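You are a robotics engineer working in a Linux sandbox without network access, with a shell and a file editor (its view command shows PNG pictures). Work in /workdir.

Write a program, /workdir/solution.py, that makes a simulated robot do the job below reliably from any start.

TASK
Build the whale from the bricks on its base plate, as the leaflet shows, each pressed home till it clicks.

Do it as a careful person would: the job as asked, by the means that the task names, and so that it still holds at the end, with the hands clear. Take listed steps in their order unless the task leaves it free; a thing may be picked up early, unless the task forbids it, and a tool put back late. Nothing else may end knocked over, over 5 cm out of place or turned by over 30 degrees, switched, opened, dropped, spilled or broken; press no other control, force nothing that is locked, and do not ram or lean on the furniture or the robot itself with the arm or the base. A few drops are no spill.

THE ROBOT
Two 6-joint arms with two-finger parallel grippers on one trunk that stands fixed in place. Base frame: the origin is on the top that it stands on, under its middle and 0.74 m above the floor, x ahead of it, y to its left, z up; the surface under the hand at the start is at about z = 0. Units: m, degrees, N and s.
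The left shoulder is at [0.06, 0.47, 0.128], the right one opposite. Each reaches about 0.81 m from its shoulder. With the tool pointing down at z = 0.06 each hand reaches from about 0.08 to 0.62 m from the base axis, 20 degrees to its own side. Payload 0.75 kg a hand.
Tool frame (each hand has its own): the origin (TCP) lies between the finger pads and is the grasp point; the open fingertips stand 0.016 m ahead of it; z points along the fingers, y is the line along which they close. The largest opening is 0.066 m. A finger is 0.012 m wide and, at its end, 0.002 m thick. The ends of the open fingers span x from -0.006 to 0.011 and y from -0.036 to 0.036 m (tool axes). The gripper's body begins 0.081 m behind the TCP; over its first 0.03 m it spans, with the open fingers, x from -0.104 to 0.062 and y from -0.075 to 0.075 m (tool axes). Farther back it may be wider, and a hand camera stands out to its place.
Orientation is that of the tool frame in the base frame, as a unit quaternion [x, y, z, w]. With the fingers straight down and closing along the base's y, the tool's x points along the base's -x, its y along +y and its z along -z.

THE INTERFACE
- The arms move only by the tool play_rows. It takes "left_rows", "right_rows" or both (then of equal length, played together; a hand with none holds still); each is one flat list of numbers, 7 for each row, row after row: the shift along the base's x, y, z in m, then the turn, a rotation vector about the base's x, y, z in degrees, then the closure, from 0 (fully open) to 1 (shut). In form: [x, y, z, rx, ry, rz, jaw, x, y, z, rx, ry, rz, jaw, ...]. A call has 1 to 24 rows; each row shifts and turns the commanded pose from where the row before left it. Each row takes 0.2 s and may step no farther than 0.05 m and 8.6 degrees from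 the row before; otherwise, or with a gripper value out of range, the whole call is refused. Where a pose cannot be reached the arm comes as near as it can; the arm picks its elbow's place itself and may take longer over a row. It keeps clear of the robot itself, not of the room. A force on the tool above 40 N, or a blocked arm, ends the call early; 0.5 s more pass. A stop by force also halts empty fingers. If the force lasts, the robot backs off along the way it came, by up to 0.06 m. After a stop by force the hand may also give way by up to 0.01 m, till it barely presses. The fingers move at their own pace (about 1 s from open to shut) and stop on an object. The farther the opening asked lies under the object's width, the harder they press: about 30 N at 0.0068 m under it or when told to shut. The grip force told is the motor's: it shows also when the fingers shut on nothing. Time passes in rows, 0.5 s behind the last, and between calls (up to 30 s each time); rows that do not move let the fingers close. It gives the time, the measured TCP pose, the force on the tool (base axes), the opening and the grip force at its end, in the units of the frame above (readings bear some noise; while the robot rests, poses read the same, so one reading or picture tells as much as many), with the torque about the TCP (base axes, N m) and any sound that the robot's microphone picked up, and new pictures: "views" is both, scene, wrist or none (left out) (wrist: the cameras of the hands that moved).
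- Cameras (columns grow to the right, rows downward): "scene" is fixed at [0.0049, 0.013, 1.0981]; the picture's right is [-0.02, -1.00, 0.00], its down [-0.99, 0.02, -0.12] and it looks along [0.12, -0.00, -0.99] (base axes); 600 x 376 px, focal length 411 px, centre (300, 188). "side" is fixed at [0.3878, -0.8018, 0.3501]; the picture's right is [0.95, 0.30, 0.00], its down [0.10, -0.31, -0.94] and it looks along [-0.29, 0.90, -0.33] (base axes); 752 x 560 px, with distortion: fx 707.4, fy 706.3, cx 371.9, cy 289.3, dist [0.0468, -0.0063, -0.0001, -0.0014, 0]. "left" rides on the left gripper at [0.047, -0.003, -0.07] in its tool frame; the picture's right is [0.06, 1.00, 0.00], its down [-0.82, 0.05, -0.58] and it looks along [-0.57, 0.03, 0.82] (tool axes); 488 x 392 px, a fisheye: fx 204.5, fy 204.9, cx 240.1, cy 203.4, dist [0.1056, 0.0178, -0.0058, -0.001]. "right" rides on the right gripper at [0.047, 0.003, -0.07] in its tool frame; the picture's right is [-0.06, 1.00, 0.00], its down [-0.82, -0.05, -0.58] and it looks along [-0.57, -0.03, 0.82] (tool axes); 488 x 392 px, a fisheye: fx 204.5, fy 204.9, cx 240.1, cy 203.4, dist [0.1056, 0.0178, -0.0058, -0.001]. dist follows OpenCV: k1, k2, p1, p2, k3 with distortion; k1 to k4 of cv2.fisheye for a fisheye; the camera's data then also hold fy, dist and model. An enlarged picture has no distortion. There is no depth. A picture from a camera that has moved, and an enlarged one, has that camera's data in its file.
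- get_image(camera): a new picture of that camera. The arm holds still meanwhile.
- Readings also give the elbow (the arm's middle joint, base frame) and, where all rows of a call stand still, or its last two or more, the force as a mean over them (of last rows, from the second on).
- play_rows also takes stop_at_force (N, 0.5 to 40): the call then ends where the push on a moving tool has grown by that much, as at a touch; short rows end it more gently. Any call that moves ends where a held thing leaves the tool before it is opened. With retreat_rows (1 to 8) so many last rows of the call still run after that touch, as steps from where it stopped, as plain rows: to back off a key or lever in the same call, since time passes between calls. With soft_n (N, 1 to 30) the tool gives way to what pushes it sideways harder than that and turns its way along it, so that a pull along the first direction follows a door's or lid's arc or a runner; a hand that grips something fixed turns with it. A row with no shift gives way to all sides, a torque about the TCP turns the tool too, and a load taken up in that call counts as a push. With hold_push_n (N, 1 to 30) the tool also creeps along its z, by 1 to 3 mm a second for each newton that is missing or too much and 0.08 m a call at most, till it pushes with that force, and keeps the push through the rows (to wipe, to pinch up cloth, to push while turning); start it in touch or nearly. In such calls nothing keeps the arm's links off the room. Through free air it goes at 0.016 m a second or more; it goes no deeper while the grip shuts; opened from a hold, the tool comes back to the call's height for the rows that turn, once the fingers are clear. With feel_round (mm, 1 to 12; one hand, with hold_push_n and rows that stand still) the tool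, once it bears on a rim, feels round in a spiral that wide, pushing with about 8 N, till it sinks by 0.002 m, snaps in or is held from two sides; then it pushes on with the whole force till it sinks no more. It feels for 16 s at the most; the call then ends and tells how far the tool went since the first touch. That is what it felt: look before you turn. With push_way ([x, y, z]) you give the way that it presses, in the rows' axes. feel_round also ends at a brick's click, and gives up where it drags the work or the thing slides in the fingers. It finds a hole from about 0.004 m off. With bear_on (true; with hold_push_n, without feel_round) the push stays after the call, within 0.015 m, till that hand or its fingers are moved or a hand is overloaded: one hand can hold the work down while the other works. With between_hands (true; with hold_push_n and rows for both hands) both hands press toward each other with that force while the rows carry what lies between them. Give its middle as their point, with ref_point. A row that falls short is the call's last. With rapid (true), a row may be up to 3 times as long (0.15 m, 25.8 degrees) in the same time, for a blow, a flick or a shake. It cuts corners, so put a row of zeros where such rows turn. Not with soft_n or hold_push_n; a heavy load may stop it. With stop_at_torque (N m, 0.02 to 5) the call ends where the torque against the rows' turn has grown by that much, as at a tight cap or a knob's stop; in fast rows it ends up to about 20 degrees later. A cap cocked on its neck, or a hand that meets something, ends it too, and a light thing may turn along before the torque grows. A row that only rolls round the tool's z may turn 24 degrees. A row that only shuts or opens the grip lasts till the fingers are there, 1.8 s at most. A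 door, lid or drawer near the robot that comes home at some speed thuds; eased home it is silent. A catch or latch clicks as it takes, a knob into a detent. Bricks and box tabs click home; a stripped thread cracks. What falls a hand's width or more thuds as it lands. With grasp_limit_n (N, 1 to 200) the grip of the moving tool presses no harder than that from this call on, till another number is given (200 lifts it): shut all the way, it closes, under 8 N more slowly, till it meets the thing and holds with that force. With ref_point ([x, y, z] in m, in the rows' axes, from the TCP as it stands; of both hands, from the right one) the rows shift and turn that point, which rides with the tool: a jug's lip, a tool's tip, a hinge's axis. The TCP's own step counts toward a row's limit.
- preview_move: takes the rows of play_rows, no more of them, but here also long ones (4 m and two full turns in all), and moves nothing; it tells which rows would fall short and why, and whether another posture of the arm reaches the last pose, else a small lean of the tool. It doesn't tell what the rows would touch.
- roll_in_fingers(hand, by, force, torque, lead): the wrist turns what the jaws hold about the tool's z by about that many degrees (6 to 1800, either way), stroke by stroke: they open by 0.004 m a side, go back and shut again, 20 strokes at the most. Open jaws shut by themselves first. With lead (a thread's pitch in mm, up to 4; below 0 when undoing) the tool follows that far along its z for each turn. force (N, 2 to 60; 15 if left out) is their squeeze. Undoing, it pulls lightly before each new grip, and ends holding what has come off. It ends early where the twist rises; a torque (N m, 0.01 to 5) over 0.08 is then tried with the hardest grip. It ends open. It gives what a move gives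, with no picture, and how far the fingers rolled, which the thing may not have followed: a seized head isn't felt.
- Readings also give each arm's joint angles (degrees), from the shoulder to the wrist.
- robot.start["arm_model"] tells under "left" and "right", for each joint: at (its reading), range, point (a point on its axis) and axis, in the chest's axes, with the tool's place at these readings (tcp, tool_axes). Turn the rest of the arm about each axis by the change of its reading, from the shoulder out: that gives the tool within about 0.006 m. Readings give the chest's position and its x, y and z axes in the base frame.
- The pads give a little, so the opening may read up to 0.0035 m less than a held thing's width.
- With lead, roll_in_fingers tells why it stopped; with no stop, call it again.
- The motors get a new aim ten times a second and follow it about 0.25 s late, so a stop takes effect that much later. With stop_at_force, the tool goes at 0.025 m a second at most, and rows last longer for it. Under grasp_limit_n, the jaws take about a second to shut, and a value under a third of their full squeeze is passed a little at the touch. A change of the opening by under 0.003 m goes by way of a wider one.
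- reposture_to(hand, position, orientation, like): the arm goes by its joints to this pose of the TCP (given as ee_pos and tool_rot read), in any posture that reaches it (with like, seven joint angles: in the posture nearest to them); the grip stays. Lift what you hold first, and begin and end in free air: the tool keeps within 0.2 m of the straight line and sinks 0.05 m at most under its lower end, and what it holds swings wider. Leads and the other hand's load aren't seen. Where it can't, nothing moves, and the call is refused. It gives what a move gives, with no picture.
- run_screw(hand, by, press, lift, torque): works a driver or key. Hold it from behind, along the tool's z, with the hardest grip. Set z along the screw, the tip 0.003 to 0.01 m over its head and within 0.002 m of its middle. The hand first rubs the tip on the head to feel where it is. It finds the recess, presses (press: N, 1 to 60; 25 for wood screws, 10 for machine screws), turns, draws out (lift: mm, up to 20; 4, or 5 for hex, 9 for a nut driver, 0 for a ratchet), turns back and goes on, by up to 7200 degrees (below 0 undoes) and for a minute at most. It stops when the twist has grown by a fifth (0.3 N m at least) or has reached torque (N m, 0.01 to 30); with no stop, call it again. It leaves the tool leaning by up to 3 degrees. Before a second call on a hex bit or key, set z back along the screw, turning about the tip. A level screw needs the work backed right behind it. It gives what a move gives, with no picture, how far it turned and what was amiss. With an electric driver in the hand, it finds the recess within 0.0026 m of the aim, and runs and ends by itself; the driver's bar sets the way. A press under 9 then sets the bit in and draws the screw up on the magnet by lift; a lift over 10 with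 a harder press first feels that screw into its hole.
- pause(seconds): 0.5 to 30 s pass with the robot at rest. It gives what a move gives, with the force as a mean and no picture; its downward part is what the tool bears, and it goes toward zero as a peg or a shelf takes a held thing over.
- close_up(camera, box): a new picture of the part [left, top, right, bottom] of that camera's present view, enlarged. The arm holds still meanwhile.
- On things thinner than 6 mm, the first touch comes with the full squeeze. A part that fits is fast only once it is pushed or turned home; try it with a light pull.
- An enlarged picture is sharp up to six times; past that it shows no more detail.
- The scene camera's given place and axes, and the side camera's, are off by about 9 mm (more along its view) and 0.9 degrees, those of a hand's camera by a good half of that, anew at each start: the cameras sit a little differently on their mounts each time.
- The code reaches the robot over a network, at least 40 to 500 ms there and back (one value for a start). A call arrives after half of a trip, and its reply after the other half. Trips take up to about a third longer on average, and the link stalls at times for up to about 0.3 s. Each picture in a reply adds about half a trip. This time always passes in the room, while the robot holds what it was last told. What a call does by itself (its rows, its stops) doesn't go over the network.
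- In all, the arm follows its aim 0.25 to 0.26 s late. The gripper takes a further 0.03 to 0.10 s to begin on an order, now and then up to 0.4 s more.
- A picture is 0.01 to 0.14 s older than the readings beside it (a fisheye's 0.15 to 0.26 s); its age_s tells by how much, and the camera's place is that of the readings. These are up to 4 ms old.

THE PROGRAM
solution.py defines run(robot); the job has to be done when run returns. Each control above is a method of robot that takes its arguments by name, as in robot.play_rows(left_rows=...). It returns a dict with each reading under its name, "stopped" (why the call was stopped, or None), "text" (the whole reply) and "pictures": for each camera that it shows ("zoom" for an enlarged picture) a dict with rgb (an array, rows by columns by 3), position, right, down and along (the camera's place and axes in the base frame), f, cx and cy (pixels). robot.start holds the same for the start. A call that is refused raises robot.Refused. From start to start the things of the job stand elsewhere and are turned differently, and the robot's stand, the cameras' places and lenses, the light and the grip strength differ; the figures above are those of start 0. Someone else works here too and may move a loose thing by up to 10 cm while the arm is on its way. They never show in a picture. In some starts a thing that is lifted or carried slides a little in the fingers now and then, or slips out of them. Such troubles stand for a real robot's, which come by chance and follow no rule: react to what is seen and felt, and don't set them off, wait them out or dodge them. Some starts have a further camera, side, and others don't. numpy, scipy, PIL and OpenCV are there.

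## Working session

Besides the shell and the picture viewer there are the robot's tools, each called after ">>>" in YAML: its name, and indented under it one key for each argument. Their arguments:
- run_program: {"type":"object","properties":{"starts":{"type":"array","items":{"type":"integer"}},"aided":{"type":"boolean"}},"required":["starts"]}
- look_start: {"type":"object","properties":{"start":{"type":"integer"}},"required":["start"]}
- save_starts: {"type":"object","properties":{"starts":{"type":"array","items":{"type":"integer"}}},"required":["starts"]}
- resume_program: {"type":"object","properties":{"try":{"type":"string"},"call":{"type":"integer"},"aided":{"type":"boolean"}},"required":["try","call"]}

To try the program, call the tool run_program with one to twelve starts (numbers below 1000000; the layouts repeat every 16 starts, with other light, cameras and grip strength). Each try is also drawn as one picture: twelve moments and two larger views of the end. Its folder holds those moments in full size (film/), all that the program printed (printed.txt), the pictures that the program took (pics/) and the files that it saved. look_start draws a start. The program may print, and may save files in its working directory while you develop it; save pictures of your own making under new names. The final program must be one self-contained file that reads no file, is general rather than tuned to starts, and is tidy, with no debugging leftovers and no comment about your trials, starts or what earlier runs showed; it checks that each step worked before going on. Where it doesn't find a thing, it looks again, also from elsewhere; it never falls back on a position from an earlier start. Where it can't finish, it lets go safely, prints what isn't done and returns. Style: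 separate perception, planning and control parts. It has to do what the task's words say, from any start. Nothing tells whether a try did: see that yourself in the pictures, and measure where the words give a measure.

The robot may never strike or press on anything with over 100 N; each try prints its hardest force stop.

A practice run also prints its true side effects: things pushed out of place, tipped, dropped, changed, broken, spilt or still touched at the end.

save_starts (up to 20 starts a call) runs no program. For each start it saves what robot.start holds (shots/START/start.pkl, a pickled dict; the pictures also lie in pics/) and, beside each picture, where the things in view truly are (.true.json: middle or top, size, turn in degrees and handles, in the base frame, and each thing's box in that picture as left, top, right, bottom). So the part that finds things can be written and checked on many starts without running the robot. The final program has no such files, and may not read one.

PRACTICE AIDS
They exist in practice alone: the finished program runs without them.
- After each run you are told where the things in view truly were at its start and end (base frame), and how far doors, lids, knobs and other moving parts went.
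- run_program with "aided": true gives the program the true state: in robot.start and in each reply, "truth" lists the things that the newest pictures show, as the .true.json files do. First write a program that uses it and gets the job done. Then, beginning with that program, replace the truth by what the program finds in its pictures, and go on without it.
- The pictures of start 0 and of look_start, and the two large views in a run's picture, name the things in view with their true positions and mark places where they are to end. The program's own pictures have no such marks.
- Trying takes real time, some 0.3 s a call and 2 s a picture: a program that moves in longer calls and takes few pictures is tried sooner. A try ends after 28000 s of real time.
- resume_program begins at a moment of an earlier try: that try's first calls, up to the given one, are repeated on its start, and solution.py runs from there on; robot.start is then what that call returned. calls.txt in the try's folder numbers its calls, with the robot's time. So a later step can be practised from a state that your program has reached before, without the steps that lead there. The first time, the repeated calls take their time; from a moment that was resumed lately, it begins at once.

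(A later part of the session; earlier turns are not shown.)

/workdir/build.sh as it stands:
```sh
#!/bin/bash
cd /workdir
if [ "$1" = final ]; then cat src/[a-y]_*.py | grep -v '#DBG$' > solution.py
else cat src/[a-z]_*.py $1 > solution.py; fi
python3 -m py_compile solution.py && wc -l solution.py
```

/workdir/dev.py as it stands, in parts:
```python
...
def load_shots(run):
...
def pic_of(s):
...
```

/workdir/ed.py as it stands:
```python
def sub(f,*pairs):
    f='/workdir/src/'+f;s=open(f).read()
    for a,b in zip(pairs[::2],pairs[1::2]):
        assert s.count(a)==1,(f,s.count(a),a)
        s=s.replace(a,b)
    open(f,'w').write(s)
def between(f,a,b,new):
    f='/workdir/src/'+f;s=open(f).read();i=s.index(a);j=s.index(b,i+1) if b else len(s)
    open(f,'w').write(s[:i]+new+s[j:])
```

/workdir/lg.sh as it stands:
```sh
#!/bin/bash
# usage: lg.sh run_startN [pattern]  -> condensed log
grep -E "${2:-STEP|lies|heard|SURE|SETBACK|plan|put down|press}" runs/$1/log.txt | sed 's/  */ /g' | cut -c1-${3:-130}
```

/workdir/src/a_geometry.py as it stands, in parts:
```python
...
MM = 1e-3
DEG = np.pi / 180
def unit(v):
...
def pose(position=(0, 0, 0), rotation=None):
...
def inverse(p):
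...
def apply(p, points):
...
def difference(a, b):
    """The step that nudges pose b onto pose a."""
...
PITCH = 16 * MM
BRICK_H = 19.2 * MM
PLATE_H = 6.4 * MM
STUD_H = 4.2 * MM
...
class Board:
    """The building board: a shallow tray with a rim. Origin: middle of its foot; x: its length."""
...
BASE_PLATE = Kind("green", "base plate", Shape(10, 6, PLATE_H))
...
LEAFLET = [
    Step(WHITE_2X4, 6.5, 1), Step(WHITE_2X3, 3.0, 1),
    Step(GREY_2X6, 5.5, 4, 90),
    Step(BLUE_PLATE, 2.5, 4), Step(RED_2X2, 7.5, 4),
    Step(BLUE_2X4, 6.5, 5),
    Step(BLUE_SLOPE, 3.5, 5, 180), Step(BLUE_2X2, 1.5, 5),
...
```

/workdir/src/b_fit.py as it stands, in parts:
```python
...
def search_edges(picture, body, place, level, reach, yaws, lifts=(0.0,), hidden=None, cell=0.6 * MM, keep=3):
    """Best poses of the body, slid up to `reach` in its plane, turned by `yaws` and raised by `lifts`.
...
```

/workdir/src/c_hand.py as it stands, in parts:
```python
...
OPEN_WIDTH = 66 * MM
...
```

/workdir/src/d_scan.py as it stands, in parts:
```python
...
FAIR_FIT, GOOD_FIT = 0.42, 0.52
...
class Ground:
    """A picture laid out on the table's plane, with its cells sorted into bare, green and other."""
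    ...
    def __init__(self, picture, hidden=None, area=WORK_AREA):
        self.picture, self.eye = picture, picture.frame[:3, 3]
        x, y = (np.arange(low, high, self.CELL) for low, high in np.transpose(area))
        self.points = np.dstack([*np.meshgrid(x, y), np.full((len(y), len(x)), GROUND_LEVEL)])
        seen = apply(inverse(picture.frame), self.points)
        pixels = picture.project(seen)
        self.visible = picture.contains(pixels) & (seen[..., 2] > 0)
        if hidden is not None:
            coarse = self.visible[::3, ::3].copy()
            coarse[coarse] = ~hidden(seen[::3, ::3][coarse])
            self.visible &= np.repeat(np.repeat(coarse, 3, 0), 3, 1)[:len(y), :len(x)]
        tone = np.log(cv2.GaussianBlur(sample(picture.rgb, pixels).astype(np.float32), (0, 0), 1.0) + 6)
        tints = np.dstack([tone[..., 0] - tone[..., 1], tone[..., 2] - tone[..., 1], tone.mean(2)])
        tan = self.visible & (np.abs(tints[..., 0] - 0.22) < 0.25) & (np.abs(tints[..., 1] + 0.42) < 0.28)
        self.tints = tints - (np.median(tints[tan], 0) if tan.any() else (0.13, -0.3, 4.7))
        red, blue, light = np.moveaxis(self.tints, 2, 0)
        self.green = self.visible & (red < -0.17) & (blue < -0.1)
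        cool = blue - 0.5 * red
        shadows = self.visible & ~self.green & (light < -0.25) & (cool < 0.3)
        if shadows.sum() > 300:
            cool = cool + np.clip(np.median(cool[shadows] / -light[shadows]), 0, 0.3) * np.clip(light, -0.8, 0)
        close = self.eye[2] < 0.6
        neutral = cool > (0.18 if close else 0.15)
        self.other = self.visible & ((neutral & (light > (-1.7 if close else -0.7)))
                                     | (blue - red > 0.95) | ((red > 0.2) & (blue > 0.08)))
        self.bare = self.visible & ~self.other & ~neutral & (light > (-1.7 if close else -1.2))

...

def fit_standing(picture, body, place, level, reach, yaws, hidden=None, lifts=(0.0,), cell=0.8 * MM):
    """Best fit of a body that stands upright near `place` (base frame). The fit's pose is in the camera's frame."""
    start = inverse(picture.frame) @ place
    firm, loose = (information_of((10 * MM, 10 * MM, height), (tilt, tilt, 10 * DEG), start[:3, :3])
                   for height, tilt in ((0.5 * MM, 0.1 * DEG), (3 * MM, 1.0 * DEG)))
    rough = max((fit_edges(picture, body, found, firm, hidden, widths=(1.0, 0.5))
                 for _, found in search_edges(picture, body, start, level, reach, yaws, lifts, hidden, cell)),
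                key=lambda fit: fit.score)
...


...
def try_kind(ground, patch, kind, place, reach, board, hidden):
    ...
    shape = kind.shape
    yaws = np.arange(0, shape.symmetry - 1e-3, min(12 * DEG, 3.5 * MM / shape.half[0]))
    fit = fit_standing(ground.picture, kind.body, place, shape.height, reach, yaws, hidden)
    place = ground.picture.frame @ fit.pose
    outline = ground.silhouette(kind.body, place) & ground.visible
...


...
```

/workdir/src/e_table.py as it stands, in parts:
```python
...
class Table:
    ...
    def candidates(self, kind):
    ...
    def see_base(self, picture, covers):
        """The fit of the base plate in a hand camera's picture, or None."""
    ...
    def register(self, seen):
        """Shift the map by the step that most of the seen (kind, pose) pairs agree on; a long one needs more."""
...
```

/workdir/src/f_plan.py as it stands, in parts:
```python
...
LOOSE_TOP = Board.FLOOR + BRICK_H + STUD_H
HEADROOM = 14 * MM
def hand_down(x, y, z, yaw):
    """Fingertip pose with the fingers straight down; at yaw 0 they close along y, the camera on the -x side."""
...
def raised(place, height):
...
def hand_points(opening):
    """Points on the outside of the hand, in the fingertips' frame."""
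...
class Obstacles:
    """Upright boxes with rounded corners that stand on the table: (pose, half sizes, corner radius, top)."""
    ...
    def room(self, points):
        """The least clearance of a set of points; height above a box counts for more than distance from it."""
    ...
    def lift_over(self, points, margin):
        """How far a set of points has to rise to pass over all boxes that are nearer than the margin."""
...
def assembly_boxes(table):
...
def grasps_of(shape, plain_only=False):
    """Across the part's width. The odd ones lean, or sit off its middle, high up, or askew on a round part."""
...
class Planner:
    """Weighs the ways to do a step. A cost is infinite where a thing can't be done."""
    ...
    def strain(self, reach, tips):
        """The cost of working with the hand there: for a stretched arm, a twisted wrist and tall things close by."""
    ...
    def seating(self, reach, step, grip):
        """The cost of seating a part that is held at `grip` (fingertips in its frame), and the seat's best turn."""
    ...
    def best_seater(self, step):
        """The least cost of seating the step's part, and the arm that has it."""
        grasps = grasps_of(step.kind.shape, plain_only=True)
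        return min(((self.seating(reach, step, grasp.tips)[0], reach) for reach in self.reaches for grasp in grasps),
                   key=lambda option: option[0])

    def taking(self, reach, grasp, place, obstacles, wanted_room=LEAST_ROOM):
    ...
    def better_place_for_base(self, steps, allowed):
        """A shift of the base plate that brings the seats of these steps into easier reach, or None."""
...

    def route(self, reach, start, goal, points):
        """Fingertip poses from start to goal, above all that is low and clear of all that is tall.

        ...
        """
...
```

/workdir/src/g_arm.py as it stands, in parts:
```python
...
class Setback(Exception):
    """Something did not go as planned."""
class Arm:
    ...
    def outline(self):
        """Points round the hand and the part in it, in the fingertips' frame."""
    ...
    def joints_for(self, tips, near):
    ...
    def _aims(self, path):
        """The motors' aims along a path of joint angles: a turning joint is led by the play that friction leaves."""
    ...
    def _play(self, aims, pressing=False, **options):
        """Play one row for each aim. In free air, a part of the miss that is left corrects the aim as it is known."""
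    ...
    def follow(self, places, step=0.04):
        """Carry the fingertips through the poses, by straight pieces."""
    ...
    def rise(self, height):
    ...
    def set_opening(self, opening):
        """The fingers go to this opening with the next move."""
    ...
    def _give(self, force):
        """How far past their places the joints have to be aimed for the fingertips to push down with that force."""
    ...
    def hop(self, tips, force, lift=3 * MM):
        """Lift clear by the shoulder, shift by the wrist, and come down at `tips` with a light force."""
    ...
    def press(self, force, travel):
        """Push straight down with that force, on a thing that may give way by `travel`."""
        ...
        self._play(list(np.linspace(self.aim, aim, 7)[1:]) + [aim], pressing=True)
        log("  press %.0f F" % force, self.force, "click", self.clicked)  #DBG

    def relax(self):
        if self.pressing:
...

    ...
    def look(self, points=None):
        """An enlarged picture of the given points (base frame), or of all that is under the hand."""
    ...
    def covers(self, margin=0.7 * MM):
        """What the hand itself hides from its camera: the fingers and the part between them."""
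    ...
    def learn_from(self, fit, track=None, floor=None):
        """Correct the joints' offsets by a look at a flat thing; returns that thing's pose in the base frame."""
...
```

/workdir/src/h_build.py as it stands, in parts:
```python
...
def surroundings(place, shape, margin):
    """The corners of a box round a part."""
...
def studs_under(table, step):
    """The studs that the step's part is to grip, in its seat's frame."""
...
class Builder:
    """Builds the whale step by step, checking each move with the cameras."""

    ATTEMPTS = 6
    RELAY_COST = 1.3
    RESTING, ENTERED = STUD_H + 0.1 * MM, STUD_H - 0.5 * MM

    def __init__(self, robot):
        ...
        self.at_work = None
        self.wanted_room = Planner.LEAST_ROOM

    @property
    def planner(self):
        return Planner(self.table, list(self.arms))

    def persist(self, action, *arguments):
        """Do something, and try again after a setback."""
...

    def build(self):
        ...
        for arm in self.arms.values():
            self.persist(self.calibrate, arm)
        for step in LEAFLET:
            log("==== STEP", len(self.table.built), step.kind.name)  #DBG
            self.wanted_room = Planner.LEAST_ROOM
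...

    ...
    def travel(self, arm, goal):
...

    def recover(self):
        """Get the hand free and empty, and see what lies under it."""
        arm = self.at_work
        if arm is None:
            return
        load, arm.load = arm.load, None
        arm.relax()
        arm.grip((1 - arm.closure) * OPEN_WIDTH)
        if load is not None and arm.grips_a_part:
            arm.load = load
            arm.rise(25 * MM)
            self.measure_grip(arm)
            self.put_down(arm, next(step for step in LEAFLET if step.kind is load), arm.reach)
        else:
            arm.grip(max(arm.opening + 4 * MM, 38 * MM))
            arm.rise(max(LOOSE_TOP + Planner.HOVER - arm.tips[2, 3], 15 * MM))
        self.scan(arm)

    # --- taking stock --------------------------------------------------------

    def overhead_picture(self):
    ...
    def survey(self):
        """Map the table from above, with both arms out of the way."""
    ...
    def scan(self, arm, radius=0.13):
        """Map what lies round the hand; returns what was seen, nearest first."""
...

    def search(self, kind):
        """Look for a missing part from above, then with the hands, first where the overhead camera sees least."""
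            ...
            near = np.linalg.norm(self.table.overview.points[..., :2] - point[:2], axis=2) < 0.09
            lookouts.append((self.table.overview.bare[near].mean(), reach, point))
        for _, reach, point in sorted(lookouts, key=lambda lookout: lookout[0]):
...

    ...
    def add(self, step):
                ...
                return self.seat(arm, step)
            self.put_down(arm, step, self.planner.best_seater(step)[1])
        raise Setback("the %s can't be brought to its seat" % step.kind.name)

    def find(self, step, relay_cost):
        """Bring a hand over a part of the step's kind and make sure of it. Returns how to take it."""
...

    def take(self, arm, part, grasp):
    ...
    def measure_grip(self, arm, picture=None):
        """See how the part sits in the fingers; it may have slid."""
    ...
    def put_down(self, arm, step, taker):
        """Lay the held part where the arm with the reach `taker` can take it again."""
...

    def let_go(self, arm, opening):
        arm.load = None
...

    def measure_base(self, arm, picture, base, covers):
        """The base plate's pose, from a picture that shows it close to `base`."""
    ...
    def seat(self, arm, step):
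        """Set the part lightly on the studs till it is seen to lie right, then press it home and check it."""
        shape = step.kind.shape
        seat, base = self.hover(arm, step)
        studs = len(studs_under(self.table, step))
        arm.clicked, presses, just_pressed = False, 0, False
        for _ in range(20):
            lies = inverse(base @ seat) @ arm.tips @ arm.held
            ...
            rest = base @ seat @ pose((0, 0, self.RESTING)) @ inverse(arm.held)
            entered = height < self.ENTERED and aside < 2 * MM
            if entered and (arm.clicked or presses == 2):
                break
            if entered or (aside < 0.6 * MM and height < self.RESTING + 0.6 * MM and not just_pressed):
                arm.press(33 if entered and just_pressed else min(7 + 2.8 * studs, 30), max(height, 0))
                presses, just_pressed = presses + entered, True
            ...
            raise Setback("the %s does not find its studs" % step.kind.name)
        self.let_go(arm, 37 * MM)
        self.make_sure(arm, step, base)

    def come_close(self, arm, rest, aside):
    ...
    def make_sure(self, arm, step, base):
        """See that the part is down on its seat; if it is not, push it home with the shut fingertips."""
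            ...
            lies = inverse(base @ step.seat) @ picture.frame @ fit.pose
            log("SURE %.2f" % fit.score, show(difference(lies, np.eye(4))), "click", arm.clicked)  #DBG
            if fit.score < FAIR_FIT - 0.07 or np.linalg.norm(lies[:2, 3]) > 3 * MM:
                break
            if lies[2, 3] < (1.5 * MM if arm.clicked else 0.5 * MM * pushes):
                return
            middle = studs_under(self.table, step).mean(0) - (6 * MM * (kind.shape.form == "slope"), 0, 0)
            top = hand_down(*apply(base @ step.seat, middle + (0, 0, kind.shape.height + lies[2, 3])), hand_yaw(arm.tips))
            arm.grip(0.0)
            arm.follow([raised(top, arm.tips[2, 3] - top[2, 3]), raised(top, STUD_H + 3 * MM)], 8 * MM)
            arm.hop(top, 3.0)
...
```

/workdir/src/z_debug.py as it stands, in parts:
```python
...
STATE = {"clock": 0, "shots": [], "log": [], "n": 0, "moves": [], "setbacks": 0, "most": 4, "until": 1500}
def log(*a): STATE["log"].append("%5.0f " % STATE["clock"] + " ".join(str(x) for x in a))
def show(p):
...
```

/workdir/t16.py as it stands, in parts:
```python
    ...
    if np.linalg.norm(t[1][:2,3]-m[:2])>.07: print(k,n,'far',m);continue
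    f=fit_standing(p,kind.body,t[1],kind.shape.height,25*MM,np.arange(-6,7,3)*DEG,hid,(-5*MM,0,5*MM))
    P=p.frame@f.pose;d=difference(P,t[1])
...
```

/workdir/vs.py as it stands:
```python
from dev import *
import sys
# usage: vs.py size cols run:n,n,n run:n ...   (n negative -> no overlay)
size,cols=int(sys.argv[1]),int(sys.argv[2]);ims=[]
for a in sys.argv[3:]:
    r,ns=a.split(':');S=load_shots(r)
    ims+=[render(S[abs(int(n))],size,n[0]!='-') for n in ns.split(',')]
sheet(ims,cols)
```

```bash
cd /workdir && python3 - <<'EOF'
from ed import *
sub('d_scan.py','''    fit = fit_standing(ground.picture, kind.body, place, shape.height, reach, yaws, hidden)
''','''    fit = fit_standing(ground.picture, kind.body, place, shape.height, reach, yaws, hidden, (0.9 if ground.close else 1.2) * MM)
''','''hidden=None, lifts=(0.0,), cell=0.8 * MM):''','''hidden=None, cell=0.8 * MM):''',
'search_edges(picture, body, start, level, reach, yaws, lifts, hidden, cell))','search_edges(picture, body, start, level, reach, yaws, hidden=hidden, cell=cell))',
'''        close = self.eye[2] < 0.6
''','''        self.close = close = self.eye[2] < 0.6
''')
sub('f_plan.py','''        """The least cost of seating the step's part, and the arm that has it."""
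        grasps = grasps_of(step.kind.shape, plain_only=True)
        return min(((self.seating(reach, step, grasp.tips)[0], reach) for reach in self.reaches for grasp in grasps),
                   key=lambda option: option[0])
''','''        """The least cost of seating the step's part, with the arm and the grip that have it."""
        grips = [grasp.tips for grasp in grasps_of(step.kind.shape, plain_only=True)]
        return min(((self.seating(reach, step, grip)[0], reach, grip) for reach in self.reaches for grip in grips),
                   key=lambda option: option[0])
''','''    def route(self''','''    def dragging(self, shift):
        """The arm and the pose for its shut fingertips, between four studs, to drag the base plate by the shift."""
        best, best_cost = (None, None), np.inf
        for column, row, turn in itertools.product(range(-4, 5), range(-2, 3), range(4)):
            tips = self.table.base @ hand_down(column * PITCH, row * PITCH, PLATE_H, turn * np.pi / 2)
            lead = tips[:3, 3] - self.table.base[:3, 3]
            if self.low.room(apply(raised(tips, STUD_H + 4 * MM), hand_points(0.0))) > 8 * MM:
                for reach in self.reaches:
                    cost = (self.strain(reach, tips) + self.strain(reach, pose(shift) @ tips)
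                            + 30 * abs(np.cross(unit(shift), lead)[2]) - 10 * lead @ unit(shift))
                    if cost < best_cost:
                        best, best_cost = (reach, tips), cost
        return best

    def route(self''')
sub('g_arm.py','''    def relax(self):''','''    def drag(self, shift, force):
        """Slide the fingertips along the table while they push down with that force."""
        start, path = self.tips, [self.joints]
        for share in np.linspace(0, 1, 2 + int(np.linalg.norm(shift) / (4 * MM)))[1:]:
            path.append(self.joints_for(pose(share * shift) @ start, path[-1]))
        self._play([aim + self._give(force) for aim in self._aims(path[1:] + path[-1:])], pressing=True)
        log("  drag miss", show(difference(pose(shift) @ start, self.tips)), self.force)  #DBG

    def relax(self):''')
sub('h_build.py','''        self.wanted_room = Planner.LEAST_ROOM

    @property''','''        self.wanted_room = Planner.LEAST_ROOM
        self.on_seat = False

    @property''',
'''            self.persist(self.calibrate, arm)
''','''            self.persist(self.calibrate, arm)
            self.persist(self.sweep, [arm.reach], 0.5, lambda: sum(part.known for part in self.table.loose) >= len(LEAFLET))
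''',
'''            self.wanted_room = Planner.LEAST_ROOM
            self.persist(self.add, step)
''','''            self.wanted_room, self.on_seat = Planner.LEAST_ROOM, False
            self.persist(self.add, step)
''')
between('h_build.py','    def recover(self):','    # --- taking stock','''    def recover(self):
        """Get the hand free and empty, and see what lies under it."""
        arm = self.at_work
        if arm is None:
            return
        load, arm.load = arm.load, None
        arm.relax()
        arm.grip((1 - arm.closure) * OPEN_WIDTH)
        if load is not None and arm.grips_a_part and not self.on_seat:
            arm.load = load
            arm.rise(25 * MM)
            self.put_down(arm, next(step for step in LEAFLET if step.kind is load), arm.reach)
        elif arm.grips_a_part:
            self.let_go(arm, 38 * MM, gently=True)
        else:
            arm.rise(max(LOOSE_TOP + Planner.HOVER - arm.tips[2, 3], 15 * MM))
        arm.grip(OPEN_WIDTH)
        self.scan(arm)

''')
between('h_build.py','    def search(self, kind):','    def find(self','''    def sweep(self, reaches, most_seen, done):
        """Scan the places of which the overhead camera sees at most that share, the worst first, till done."""
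        overview, lookouts = self.table.overview, []
        for reach, (x, y) in itertools.product(reaches, self.LOOKOUTS):
            point = np.array([x, y * np.sign(reach.shoulder[1]), 0.13])
            near = np.linalg.norm(overview.points[..., :2] - point[:2], axis=2) < 0.09
            lookouts.append(((overview.bare | overview.other | ~overview.visible)[near].mean(), reach, point))
        log("lookouts", [(round(s, 2), p[:2]) for s, _, p in lookouts])  #DBG
        for seen, reach, point in sorted(lookouts, key=lambda lookout: lookout[0]):
            if done() or seen > most_seen:
                return
            planner = self.planner
            views = [hand_down(*point, yaw) for yaw in np.arange(-180, 180, 45) * DEG]
            self.arms[reach].set_opening(OPEN_WIDTH)
            self.travel(self.arms[reach], min(views, key=lambda tips: planner.strain(reach, tips)))
            self.scan(self.arms[reach], 0.17)

    def search(self, kind):
        """Look for a missing part from above, then with the hands."""
        self.survey()
        self.sweep(list(self.arms), 1.0, lambda: self.table.candidates(kind))
        if not self.table.candidates(kind):
            raise Setback("no %s is to be found" % kind.name)

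    def bring_base_into_reach(self):
        """Drag the base plate a little if the arms can hardly reach the seats that are left."""
        steps = LEAFLET[len(self.table.built):]
        shift = self.planner.better_place_for_base(steps, 45 * MM)
        reach, tips = (None, None) if shift is None else self.planner.dragging(shift)
        if reach is None:
            return
        log("drag base", shift / MM)  #DBG
        arm, grip = self.arms[reach], inverse(self.table.base) @ tips
        arm.set_opening(OPEN_WIDTH)
        self.look_down_on(arm, grip)
        tips = self.table.base @ grip
        arm.grip(0.0)
        arm.follow([raised(tips, arm.tips[2, 3] - tips[2, 3]), raised(tips, STUD_H + 4 * MM)], 10 * MM)
        arm.hop(tips, 2.0)
        arm.drag(shift, 3.0)
        arm.relax()
        self.table.base = pose(shift) @ self.table.base
        arm.set_opening(0.0)
        arm.rise(20 * MM)
        arm.set_opening(OPEN_WIDTH)
        self.look_down_on(arm, grip)

    # --- fetching a part -----------------------------------------------------

    def add(self, step):
        """Fetch the step's part, seat it and check it; after a setback, go on from where the part is."""
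        if self.on_seat:
            _, reach, grip = self.planner.best_seater(step)
            arm = self.arms[reach]
            base = self.hover(arm, step, grip)[1]
        else:
            self.bring_base_into_reach()
            arm = self.fetch(step)
            base = self.seat(arm, step)
        self.make_sure(arm, step, base)

    def fetch(self, step):
        """Returns the arm that now holds the step's part; the other arm brings the part nearer if need be."""
        for relays in range(4):
            arm, part, grasp, direct = self.find(step, self.RELAY_COST * 4 ** relays)
            self.take(arm, part, grasp)
            if direct:
                return arm
            self.put_down(arm, step, self.planner.best_seater(step)[1])
        raise Setback("the %s can't be brought to its seat" % step.kind.name)

''')
between('h_build.py','    def let_go(','    def measure_base(','''    def let_go(self, arm, opening, gently=False):
        """Open and rise. Gently: only a crack at first, or the fingers would wedge between the studs next to them."""
        arm.load = None
        arm.relax()
        if gently:
            arm.grip(max(34 * MM, arm.opening + 3.2 * MM))
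            log("  opened %.1f" % (arm.opening / MM))  #DBG
            arm.rise(STUD_H)
        arm.grip(opening)
        arm.rise(26 * MM - gently * STUD_H)

    # --- seating a part ------------------------------------------------------

    def look_down_on(self, arm, grip):
        """Bring the hand over the pose `grip` in the base plate's frame, and see where the base plate is."""
        table = self.table
        for _ in range(4):
            expected, goal = table.base, table.base @ grip
            if self.planner.strain(arm.reach, goal) == np.inf:
                raise Setback("the base plate is out of reach")
            lift = Obstacles(assembly_boxes(table)).lift_over(apply(goal, arm.outline()), 20 * MM)
            self.travel(arm, raised(goal, max(lift + HEADROOM, 20 * MM)))
            picture = arm.look(surroundings(expected, BASE_PLATE.shape, 15 * MM))
            if arm.load is not None:
                self.measure_grip(arm, picture)
            fit = table.see_base(picture, arm.covers())
            if fit is None:
                self.survey()
                continue
            base = arm.learn_from(fit, floor=Board.FLOOR)
            table.register([(BASE_PLATE, base)])
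            log("hover %.2f" % fit.score, show(difference(base, expected)), arm.calibration.offsets / DEG)  #DBG
            if np.linalg.norm(difference(base @ grip, goal)[:2]) < 20 * MM:
                return base
        raise Setback("the base plate is not where it was")

    def hover(self, arm, step, grip):
        """Bring the hand over the step's seat. Returns the seat, as turned for this grip, and the base plate's pose."""
        seat = self.planner.seating(arm.reach, step, grip)[1]
        return seat, self.look_down_on(arm, seat @ grip)

''')
sub('h_build.py','''        """Set the part lightly on the studs till it is seen to lie right, then press it home and check it."""
        shape = step.kind.shape
        seat, base = self.hover(arm, step)
''','''        """Set the part lightly on the studs till it is seen to lie right, then press it home and let go."""
        shape = step.kind.shape
        seat, base = self.hover(arm, step, inverse(arm.held))
''','''            entered = height < self.ENTERED and aside < 2 * MM
''','''            self.on_seat = entered = height < self.ENTERED and aside < 2 * MM
''','''                arm.press(33 if''','''                self.on_seat = True
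                arm.press(33 if''',
'''        self.let_go(arm, 37 * MM)
        self.make_sure(arm, step, base)
''','''        self.let_go(arm, 40 * MM, gently=shape.height < BRICK_H)
        return base
''','''            if fit.score < FAIR_FIT - 0.07 or np.linalg.norm(lies[:2, 3]) > 3 * MM:
                break
            if lies[2, 3] < (1.5 * MM if arm.clicked else 0.5 * MM * pushes):
                return
            middle = studs_under(self.table, step).mean(0) - (6 * MM * (kind.shape.form == "slope"), 0, 0)
''','''            if fit.score < FAIR_FIT - 0.07 or np.linalg.norm(lies[:2, 3]) > 3 * MM:
                self.on_seat = self.clicked
                break
            studs = studs_under(self.table, step)
            if apply(lies, studs)[:, 2].max() < (1.6 * MM if self.clicked else 0.6 * MM * pushes):
                return
            middle = studs.mean(0) - (6 * MM * (kind.shape.form == "slope"), 0, 0)
''','''"click", arm.clicked)  #DBG''','''"click", self.clicked)  #DBG''',
'''    def persist(self''','''    @property
    def clicked(self):
        return any(arm.clicked for arm in self.arms.values())

    def persist(self''',
'''        arm.clicked, presses, just_pressed = False, 0, False
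''','''        presses, just_pressed = 0, False
        for each in self.arms.values():
            each.clicked = False
''',
'''    RELAY_COST = 1.3
''','''    RELAY_COST = 1.3
    LOOKOUTS = [(0.07, 0.24), (0.22, 0.47), (0.13, 0.07), (0.24, 0.26), (0.4, 0.46), (0.36, 0.22), (0.28, 0.05)]
''','''self.planner.best_seater(step)[1])
        raise''','''self.planner.best_seater(step)[1])
        raise''')
EOF
sed -i 's/,hid,(-5\*MM,0,5\*MM))/,hid)/' t16.py
cat > ov.py <<'EOF'
STATE["until"]=1300; STATE["most"]=3
EOF
./build.sh ov.py; cat > t26.py <<'EOF'
from t15 import *
for k in (40,46,33):
    S=pickle.load(open('shots/%d/start.pkl'%(k%16),'rb'));p=pic_of(load_shots('019_start%d'%k)[0]);g=Ground(p)
    for sg in(1,-1):
        o=[]
        for x,y in Builder.LOOKOUTS:
            near=np.linalg.norm(g.points[...,:2]-(x,y*sg),axis=2)<.09;o.append((g.bare[near].mean(),g.other[near].mean(),g.visible[near].mean()))
        print(k,sg,np.array(o).T.tolist().__repr__()[:0],*np.array(o).T)
EOF
python3 t26.py
```

```text
2132 solution.py
40 1  [0.96 0.6  0.93 1.   0.5  0.84 1.  ] [0.04 0.38 0.07 0.   0.31 0.16 0.  ] [1. 1. 1. 1. 1. 1. 1.]
40 -1  [1.   0.99 1.   0.94 1.   0.79 1.  ] [0.   0.   0.   0.06 0.   0.21 0.  ] [1. 1. 1. 1. 1. 1. 1.]
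46 1  [0.94 0.71 0.9  0.94 0.81 0.89 0.94] [0.06 0.16 0.09 0.06 0.06 0.11 0.06] [1. 1. 1. 1. 1. 1. 1.]
46 -1  [0.24 0.88 0.94 0.89 1.   0.86 0.94] [0.38 0.09 0.04 0.1  0.   0.14 0.06] [1. 1. 1. 1. 1. 1. 1.]
33 1  [0.95 0.9  0.97 1.   1.   0.91 0.93] [0.05 0.   0.03 0.   0.   0.09 0.07] [1. 1. 1. 1. 1. 1. 1.]
33 -1  [0.97 0.66 0.95 0.86 0.98 0.87 0.96] [0.03 0.17 0.05 0.14 0.   0.12 0.04] [1. 1. 1. 1. 1. 1. 1.]
```

```bash
cd /workdir && python3 - <<'EOF'
from ed import *
sub('h_build.py','(overview.bare | overview.other | ~overview.visible)[near].mean()','overview.bare[near].mean()',
'''            self.persist(self.sweep, [arm.reach], 0.5, lambda: sum(part.known for part in self.table.loose) >= len(LEAFLET))
''','''        self.persist(self.sweep, 0.85, lambda: sum(part.known for part in self.table.loose) >= len(LEAFLET))
''','def sweep(self, reaches, most_seen, done)','def sweep(self, most_seen, done)','itertools.product(reaches, self.LOOKOUTS)','itertools.product(self.arms, self.LOOKOUTS)',
'self.sweep(list(self.arms), 1.0,','self.sweep(1.0,','''        log("lookouts", [(round(s, 2), p[:2]) for s, _, p in lookouts])  #DBG\n''','')
EOF
./build.sh ov.py; python3 -m pyflakes solution.py 2>/dev/null | head
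```

```text
2131 solution.py
```

>>> run_program:
  starts: [34,46]

```text
start 34: the program ran to its end; ended at 376 s after 202 calls; force stops 2, the hardest at 40 N; side effects: none; picture: runs/021_start34/film.png
truly, at the start (base frame, m): light green base plate middle [0.304, 0.008, 0.013], turned 175.0 degrees; white two-by-four brick middle [0.121, 0.157, 0.012], turned 130.0 degrees; white two-by-three brick middle [0.358, 0.122, 0.02], turned 169.0 degrees; grey two-by-six building plate middle [0.14, -0.087, 0.005], turned -146.0 degrees; red two-by-two building plate middle [0.18, 0.003, 0.005], turned -161.0 degrees; blue two-by-four building plate middle [0.363, 0.479, 0.005], turned 8.0 degrees; blue two-by-four brick middle [0.093, -0.245, 0.012], turned -120.0 degrees; blue two-by-two sloped brick middle [0.169, 0.373, 0.012], turned -115.0 degrees; blue two-by-two brick middle [0.317, -0.313, 0.02], turned 30.0 degrees; grey two-by-four building plate middle [0.268, 0.155, 0.013], turned -154.0 degrees; blue two-by-two sloped brick middle [0.405, 0.371, 0.02], turned -152.0 degrees; light blue round brick middle [0.414, 0.186, 0.02], turned -172.0 degrees; white round plate middle [0.405, -0.291, 0.013], turned 135.0 degrees; building board middle [0.335, 0.02, 0.007], turned -90.0 degrees; whale leaflet middle [0.599, 0.012, 0.133], turned -92.0 degrees
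truly, at the end (base frame, m): light green base plate middle [0.303, 0.01, 0.013], turned 174.0 degrees; white two-by-four brick middle [0.272, 0.013, 0.026], turned 174.0 degrees; white two-by-three brick middle [0.327, 0.007, 0.026], turned 174.0 degrees; grey two-by-six building plate middle [0.287, 0.011, 0.039], turned -96.0 degrees; red two-by-two building plate middle [0.18, 0.003, 0.005], turned -161.0 degrees; blue two-by-four building plate middle [0.335, 0.006, 0.039], turned -6.0 degrees; blue two-by-four brick middle [0.093, -0.245, 0.012], turned -120.0 degrees; blue two-by-two sloped brick middle [0.169, 0.373, 0.012], turned -115.0 degrees; blue two-by-two brick middle [0.317, -0.314, 0.02], turned 30.0 degrees; grey two-by-four building plate middle [0.272, 0.102, 0.013], turned -158.0 degrees; blue two-by-two sloped brick middle [0.405, 0.371, 0.02], turned -152.0 degrees; light blue round brick middle [0.414, 0.186, 0.02], turned -172.0 degrees; white round plate middle [0.405, -0.291, 0.013], turned 135.0 degrees
Setback: the base plate is not where it was
Setback: the left arm was stopped: stopped in row 3 (left hand): the force on the tool passed its limit at 40 N (the readings are from after the stop); the commanded pose is now the measured one
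Setback: the left arm was stopped: stopped in row 2 (left hand): the force on the tool passed its limit at 40 N (the readings are from after the stop); the commanded pose is now the measured one
Stopped: too many setbacks
Not placed: red 2x2 plate, blue 2x4 brick, blue sloped brick, blue 2x2 brick, grey 2x4 plate, blue sloped brick, light blue round brick, white round plate
clock 375.5

start 46: the program ran to its end; ended at 903 s after 411 calls; force stops 0; side effects: none; picture: runs/021_start46/film.png
truly, at the start (base frame, m): light green base plate middle [0.4, -0.047, 0.013], turned 94.0 degrees; white two-by-four brick middle [0.325, 0.157, 0.02], turned 8.0 degrees; white two-by-three brick middle [0.067, 0.148, 0.012], turned -121.0 degrees; grey two-by-six building plate middle [0.409, -0.246, 0.013], turned -113.0 degrees; red two-by-two building plate middle [0.351, -0.344, 0.013], turned -36.0 degrees; blue two-by-four building plate middle [0.432, 0.095, 0.013], turned 117.0 degrees; blue two-by-four brick middle [0.231, -0.243, 0.02], turned 105.0 degrees; blue two-by-two sloped brick middle [0.42, 0.183, 0.02], turned -69.0 degrees; blue two-by-two brick middle [0.169, 0.033, 0.012], turned 91.0 degrees; grey two-by-four building plate middle [0.144, 0.26, 0.005], turned 54.0 degrees; blue two-by-two sloped brick middle [0.243, -0.024, 0.02], turned 140.0 degrees; light blue round brick middle [0.329, 0.475, 0.012], turned 22.0 degrees; white round plate middle [0.312, -0.155, 0.013], turned 53.0 degrees; building board middle [0.335, 0.02, 0.007], turned -90.0 degrees; whale leaflet middle [0.606, 0.044, 0.133], turned -89.0 degrees
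truly, at the end (base frame, m): light green base plate middle [0.386, -0.086, 0.013], turned 95.0 degrees; white two-by-four brick middle [0.384, -0.054, 0.026], turned -85.0 degrees; white two-by-three brick middle [0.388, -0.11, 0.026], turned -85.0 degrees; grey two-by-six building plate middle [0.385, -0.07, 0.039], turned -175.0 degrees; red two-by-two building plate middle [0.382, -0.038, 0.039], turned 5.0 degrees; blue two-by-four building plate middle [0.389, -0.118, 0.039], turned 95.0 degrees; blue two-by-four brick middle [0.383, -0.054, 0.052], turned 95.0 degrees; blue two-by-two sloped brick middle [0.388, -0.102, 0.052], turned -85.0 degrees; blue two-by-two brick middle [0.306, -0.467, 0.012], turned 91.0 degrees; grey two-by-four building plate middle [0.144, 0.26, 0.005], turned 54.0 degrees; blue two-by-two sloped brick middle [0.295, 0.025, 0.02], turned 145.0 degrees; light blue round brick middle [0.329, 0.475, 0.012], turned 22.0 degrees; white round plate middle [0.312, -0.155, 0.013], turned 53.0 degrees
Setback: the base plate is not where it was
Setback: the base plate is not where it was
Setback: the blue 2x2 brick slipped out of the fingers
Stopped: too many setbacks
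Not placed: blue 2x2 brick, grey 2x4 plate, blue sloped brick, light blue round brick, white round plate
clock 902.5
```

```bash
cd /workdir; sed -n '/STEP 2/,$p' runs/021_start34/log.txt | grep -vE "follow|held|trim" | sed 's/  */ /g' | cut -c1-150 | tail -75
```

```text
 219 shift [-1.62 4.29] 1
 219 #33 scan
 219 scan [grey 2x6 plate 2.11 (146 -85 0.1 y35 t0.5)]
 219 plan right open 0.046 centred True direct True
 224 #34 take
 224 take 0.69 (-0.3 -0.3 -0.0 | -0.0 -0.4 0.0) [-0. 0.2 0.08 -0.97 -0.55 -2.3 ]
 228 grip 30.8 (0.1 -0.7 -0.5 | -0.4 0.2 -0.0)
 230 travel right (276 5 56.4 y85 t0.1)
 234 hover 0.59 (15.7 7.6 0.1 | 0.3 -0.0 1.0) [ 0. 0.2 0.09 -0.89 -0.42 -2.23]
 234 lies (-9.4 15.7 21.5 | 0.5 0.6 -1.1) aside 19.03
 238 base 0.64 moved (-0.4 -0.5 -0.1 | -0.1 0.1 -0.0)
 238 lies (0.4 1.7 7.1 | -0.4 -0.3 0.0) aside 1.79
 241 hop way [ 0. 0.32 0. -0.48 -0.19 0.14] left [ 0.08 0.18 -0.44 -0.23 0.57 -0.05] F [-0.7 -4.7 3.5]
 241 base 0.65 moved (0.2 -0.4 -0.1 | -0.1 -0.0 0.0)
 241 lies (0.9 0.4 4.4 | -0.7 -0.5 -0.1) aside 1.09
 243 hop way [ 0. 0.32 0. -0.21 0.17 -0.09] left [ 0.05 -0.07 -0.09 0.01 0.28 -0.03] F [-0.6 -1.2 4.8]
 243 base 0.65 moved (0.4 0.7 -0.1 | 0.1 -0.0 -0.1)
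 243 lies (-0.3 0.1 3.8 | -0.9 -0.1 0.1) aside 0.38
 243 heard: click
 246 press 18 F [-2.9 -3.2 20.2] click True
 249 opened 33.7
 252 #40 sure
 252 base 0.64 moved (-0.7 1.9 0.1 | -0.0 0.0 -0.4)
 252 SURE 0.61 (0.2 0.0 0.4 | 0.2 -0.2 0.0) click True
 252 ==== STEP 3 blue 2x4 plate
 252 travel right (300 -479 200.0 y-0 t0.0)
 259 travel left (368 488 66.4 y9 t0.0)
 262 #41 scan
 262 scan [blue 2x4 plate 1.94 (366 471 3.9 y9 t0.2)]
 262 plan left open 0.046 centred True direct True
 265 #42 take
 265 take 0.75 (-1.2 0.7 -0.3 | -0.2 -0.4 0.1) [ 0. -0.12 -0.63 3.2 1.85 -0.39]
 272 grip 30.8 (0.0 -0.3 -0.5 | -0.1 -0.4 -0.2)
 274 travel left (339 9 61.4 y-5 t1.2)
 279 travel left (300 479 200.0 y-0 t0.0)
 287 #45 scene
 287 scene board 0.77 (343 23 0.0 y-89 t0.0) base 0.69 (309 14 8.0 y175 t0.0) [blue sloped brick 1.18 (349 597 0.1 y-180 t0.2), blue sloped brick 1.76
 287 travel left (340 10 61.3 y-5 t1.2)
 316 hover 0.58 (-15.0 -11.8 0.3 | -0.1 -0.2 -0.7) [ 0. -0.32 -0.26 3.19 1.72 -0.59]
 316 lies (15.5 15.6 22.3 | 0.5 0.6 0.8) aside 22.39
 320 base 0.56 moved (-0.2 0.1 0.1 | 0.1 0.2 -0.0)
 320 lies (2.9 -0.2 7.6 | -0.3 -1.0 0.1) aside 2.90
 323 hop way [ 0. 0.35 0. 0.6 0.33 -0.24] left [ 0.06 0.13 -0.35 -0.09 0.22 0.22] F [-4.6 7.5 4.1]
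 323 base 0.58 moved (-0.2 0.1 -0.1 | 0.1 0.1 -0.0)
 323 lies (-0.1 0.9 3.9 | 0.0 -0.2 -0.0) aside 0.88
 326 hop way [ 0. 0.32 0. 0.12 -0.18 -0.01] left [-0.03 0.08 -0.47 -0.03 0.49 -0.11] F [ 3.5 -6.3 7.6]
 326 base 0.59 moved (-0.9 -0.0 -0.0 | -0.0 -0.0 -0.2)
 326 lies (0.0 0.2 3.1 | -0.5 0.2 0.1) aside 0.25
 326 heard: click
 328 press 24 F [ 4.1 -7.1 26.7] click True
 331 opened 33.7
 334 #50 sure
 334 base 0.62 moved (-0.3 0.4 -0.1 | -0.0 -0.1 0.1)
 334 SURE 0.61 (-0.1 -0.1 -0.2 | -0.0 -0.2 0.1) click True
 334 ==== STEP 4 red 2x2 plate
 334 travel left (186 6 66.4 y-161 t0.0)
 342 #51 scan
 342 scan [red 2x2 plate 1.61 (162 -3 -1.0 y19 t0.6)]
 342 plan left open 0.046 centred True direct True
 342 travel left (162 -3 69.7 y-71 t0.0)
 349 #52 take
 349 take 0.71 (4.9 -1.6 -1.0 | 0.2 0.2 0.0) [ 0. -0.32 -0.26 3.19 1.72 -0.59]
 354 SETBACK the left arm was stopped: stopped in row 3 (left hand): the force on the tool passed its limit at 40 N (the readings are from after the s
 358 shift [ 4.09 -1.88] 1
 358 #53 scan
 358 scan [red 2x2 plate 1.48 (166 -5 -1.5 y19 t0.9)]
 358 travel left (166 -5 66.4 y-71 t0.0)
 360 shift [-0.08 0.06] 1
 360 #54 scan
 360 scan [red 2x2 plate 1.44 (166 -5 -2.1 y19 t0.6)]
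 360 plan left open 0.046 centred True direct True
 363 #55 take
 363 take 0.70 (0.4 0.3 0.5 | 0.1 0.4 0.1) [ 0. -0.35 -0.24 3.18 1.71 -0.53]
 368 SETBACK the left arm was stopped: stopped in row 2 (left hand): the force on the tool passed its limit at 40 N (the readings are from after the s
 368 travel left (300 479 200.0 y-0 t0.0)
```

```bash
cd /workdir && sed -n '/STEP 4/,$p' runs/021_start34/log.txt | grep -E "follow|held|trim|grip" | sed 's/  */ /g' | cut -c1-150; sed -n '/STEP 1/,/STEP 2/p' runs/021_start34/log.txt | grep -E "SETB|base|SURE|hover|lies|scene" | sed 's/  */ /g' | cut -c1-120; python3 vs.py 300 4 021_start34:44,52,55,46; grep -n "#4[3-6]" runs/021_start34/log.txt
```

```text
 342 follow left n27 miss (0.6 1.5 -3.6 | -0.7 -0.4 -0.0) F [-0.6 -1.4 -1.2]
 347 follow left n19 miss (-0.3 -0.5 -0.8 | -0.4 0.1 -0.1) F [ 0. 0.7 -1.3]
 349 follow left n6 miss (-1.9 2.3 -0.8 | 0.5 0.3 0.1) F [ 1.9 -5. 0.7]
 351 follow left n5 miss (-0.7 -0.3 -12.1 | 0.4 0.4 -0.1) F [-1.8 7.2 11. ]
 353 trim miss (-0.7 -0.2 -12.1 | 0.4 0.3 -0.3)
 357 follow left n6 miss (0.6 -1.7 4.0 | -0.2 0.0 0.1) F [-1. 1.3 -0.4]
 360 follow left n4 miss (0.3 -1.4 -0.3 | -0.1 -0.0 0.1) F [-1.5 6.1 -2.5]
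 363 follow left n6 miss (-1.6 2.0 -2.3 | 0.4 0.1 -0.3) F [ 0.8 -3.6 0.7]
 365 follow left n5 miss (-1.0 1.3 -12.0 | 0.4 0.2 -0.2) F [-2.7 12.6 13.1]
 366 trim miss (-1.1 1.3 -11.9 | 0.1 0.1 -0.2)
 368 trim miss (-1.2 1.4 -11.9 | 0.1 0.1 -0.2)
 376 follow left n24 miss (2.5 0.3 1.6 | 0.1 -0.4 0.1) F [ 0. -0.5 -2.4]
 194 hover 0.65 (-3.3 -0.7 0.2 | 0.0 0.1 -0.3) [ 0. -0.12 -0.63 3.2 1.85 -0.39]
 194 lies (-2.2 -0.8 37.3 | -0.3 -0.2 0.2) aside 2.39
 198 base 0.64 moved (0.3 -0.1 0.1 | -0.0 0.1 0.1)
 198 lies (-4.0 -0.1 8.6 | 0.4 1.5 -0.3) aside 4.05
 200 base 0.62 moved (1.0 -0.3 -0.4 | -0.1 -0.1 0.1)
 200 lies (-0.1 -0.2 3.6 | -0.0 0.5 0.1) aside 0.21
 207 base 0.67 moved (-0.9 -0.0 0.2 | 0.1 -0.1 -0.0)
 207 SURE 0.69 (0.0 -0.1 0.3 | 0.1 0.1 0.0) click True
243:  274   #43 held
247:  279   #44 held
251:  287   #45 scene
255:  316   #46 held
```

View /workdir/v/l.png

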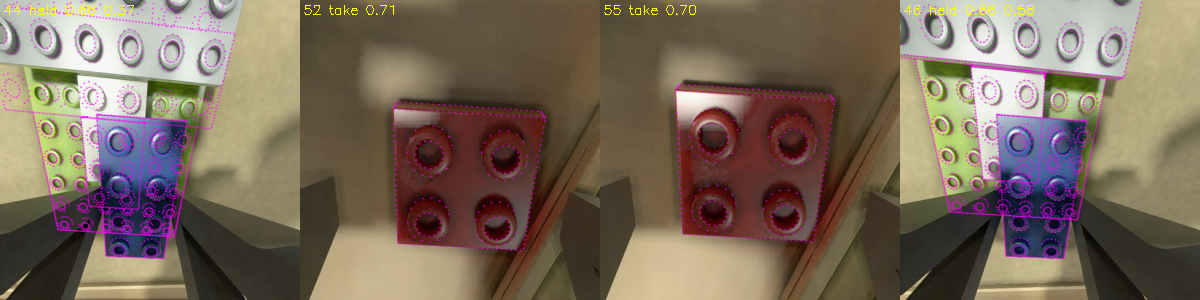

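```bash
cd /workdir && grep -B7 -A1 "SETBACK the base" runs/021_start34/log.txt | sed 's/  */ /g' | cut -c1-130; echo; grep -B9 -A1 "SETBACK" runs/021_start46/log.txt | sed 's/  */ /g' | cut -c1-130; ./lg.sh 021_start46 "STEP|drag|put down|SURE|scene" 100
```

```text
 126 held 0.61 slid (0.1 0.0 -0.0 | -0.1 0.1 0.1) at [-0.49 0.37 8.56]
 126 hover 0.77 (-64.4 6.3 0.1 | 0.1 0.1 -0.1) [ 0. -0.18 -0.53 3.17 1.81 -0.46]
 126 travel left (213 8 42.9 y-6 t0.7)
 129 follow left n6 miss (0.6 1.6 1.5 | 0.3 0.1 0.2) F [-0.8 2.3 -1.4]
 129 #15 held
 129 held 0.64 slid (-0.1 0.0 -0.0 | -0.0 -0.2 -0.0) at [-0.56 0.4 8.56]
 129 hover 0.60 (47.7 -3.2 -0.7 | 0.1 -0.2 0.2) [ 0. -0.19 -0.53 3.19 1.81 -0.41]
 129 SETBACK the base plate is not where it was
 132 follow left n4 miss (-0.3 0.4 3.3 | -0.7 -0.0 0.2) F [ 0.3 -2.5 -2.5]

 516 #72 held
 516 held 0.59 slid (-0.0 -0.0 1.7 | 0.1 -0.1 0.2) at [ 0.1 -0.08 10.21]
 516 shift [ 1.75 12.63] 1
 516 hover 0.43 (1.7 12.6 0.0 | 0.0 0.1 -4.7) [-0. 0.29 -0.24 -2.7 -0.27 0.43]
 516 lies (-11.7 3.9 19.7 | -0.2 1.6 4.4) aside 13.94
 525 follow right n6 miss (-1.1 1.2 2.6 | 0.3 -0.1 0.1) F [1.1 1.5 0.4]
 525 #73 held
 525 held 0.64 slid (-0.0 0.0 0.0 | 0.0 0.0 -0.0) at [ 0.09 -0.07 10.22]
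 525 base 0.37 moved (-1.0 -0.0 0.0 | -0.2 0.0 -0.0)
 525 SETBACK the base plate is not where it was
 530 follow right n4 miss (0.8 2.1 2.8 | 0.6 -0.2 -0.1) F [-4.7 -6.1 -2.4]
--
 806 scene board 0.82 (350 16 0.0 y-90 t0.0) base 0.61 (399 -92 8.0 y94 t0.0) [light blue round brick 1.81 (349 471 0.7 y21 t0.8),
 806 travel right (403 -140 87.0 y94 t0.6)
 846 follow right n21 miss (0.4 0.6 0.5 | 0.4 -0.1 -0.1) F [-3.6 -3.3 -2.5]
 846 #106 held
 846 held 0.61 slid (-0.0 -0.1 0.0 | 0.1 -0.0 0.2) at [-1.12 -0.42 9.49]
 846 travel right (300 -479 200.0 y-0 t0.0)
 854 follow right n21 miss (0.7 0.7 -2.8 | 0.0 0.3 0.3) F [-1.8 0.9 -2.2]
 854 #107 scene
 854 scene board 0.82 (350 16 0.0 y-90 t0.0) base 0.61 (399 -92 8.0 y94 t0.0) [light blue round brick 1.81 (349 471 0.7 y21 t0.8),
 854 SETBACK the base plate is not where it was
 854 travel right (311 19 66.4 y55 t0.0)
 854 heard: thud
 892 SETBACK the blue 2x2 brick slipped out of the fingers
 894 follow right n3 miss (-0.5 -0.1 3.4 | -0.2 0.1 -0.0) F [3.8 7.7 0.3]
 6 #0 scene
 6 scene board 0.82 (352 15 0.0 y-90 t0.0) base 0.74 (415 -53 8.0 y-86 t0.0) [light blue round brick
 84 ==== STEP 0 white 2x4 brick
 84 drag base [-11.65 -43.47 0. ]
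 101 drag miss (1.0 -0.9 0.2 | -0.2 0.3 -0.3) [ 6.7 7.5 -0.1]
 127 put down (148 -28 0.0 y-90 t0.0)
 188 SURE 0.64 (-0.0 -0.2 0.3 | -0.5 -0.2 0.0) click True
 188 ==== STEP 1 white 2x3 brick
 212 put down (124 68 0.0 y90 t0.0)
 293 SURE 0.63 (-0.0 -0.1 0.0 | -0.3 0.2 -0.1) click True
 293 ==== STEP 2 grey 2x6 plate
 329 SURE 0.62 (-0.0 -0.1 -0.1 | 0.4 -0.1 -0.1) click True
 329 ==== STEP 3 blue 2x4 plate
 348 put down (136 -52 0.0 y90 t0.0)
 411 SURE 0.54 (-0.0 -0.2 0.4 | -0.9 -0.2 -0.2) click True
 411 ==== STEP 4 red 2x2 plate
 446 SURE 0.59 (0.2 0.1 -0.7 | 0.5 0.2 0.1) click True
 446 ==== STEP 5 blue 2x4 brick
 478 #71 scene
 478 scene board 0.82 (340 20 0.0 y-90 t0.0) base 0.65 (391 -87 8.0 y94 t0.0) [light blue round bric
 530 put down (292 -76 8.0 y60 t0.0)
 580 SURE 0.57 (-0.8 -0.1 0.7 | -0.2 1.2 0.0) click True
 580 ==== STEP 6 blue sloped brick
 622 put down (136 -28 0.0 y-90 t0.0)
 683 SURE 0.53 (1.0 0.4 1.1 | 0.1 -0.8 -0.3) click True
 683 ==== STEP 7 blue 2x2 brick
 714 #101 scene
 714 scene board 0.82 (350 16 0.0 y-90 t0.0) base 0.61 (399 -92 8.0 y94 t0.0) [light blue round bric
 763 #103 scene
 763 scene board 0.82 (350 16 0.0 y-90 t0.0) base 0.61 (399 -92 8.0 y94 t0.0) [light blue round bric
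 806 #105 scene
 806 scene board 0.82 (350 16 0.0 y-90 t0.0) base 0.61 (399 -92 8.0 y94 t0.0) [light blue round bric
 854 #107 scene
 854 scene board 0.82 (350 16 0.0 y-90 t0.0) base 0.61 (399 -92 8.0 y94 t0.0) [light blue round bric
```

```bash
cd /workdir && grep -n -E "#1[3-5] |hover" runs/021_start34/log.txt | head -8 | cut -c1-110; python3 vs.py 330 4 021_start34:14,15 021_start46:70,72,73,100,106,96
```

```text
70:  119 hover 0.74 (-64.0 -4.7 -0.2 | -0.0 -0.0 -1.0) [ 0.   -0.17 -0.52  3.13  1.77 -0.48]
73:  122   #13 held
75:  122 hover 0.69 (64.1 -6.2 -0.5 | -0.2 -0.3 0.1) [ 0.   -0.19 -0.52  3.17  1.85 -0.47]
78:  126   #14 held
80:  126 hover 0.77 (-64.4 6.3 0.1 | 0.1 0.1 -0.1) [ 0.   -0.18 -0.53  3.17  1.81 -0.46]
83:  129   #15 held
85:  129 hover 0.60 (47.7 -3.2 -0.7 | 0.1 -0.2 0.2) [ 0.   -0.19 -0.53  3.19  1.81 -0.41]
118:  164 hover 0.70 (1.7 -1.3 0.0 | 0.0 -0.1 0.1) [ 0.   -0.13 -0.66  3.21  1.83 -0.26]
```

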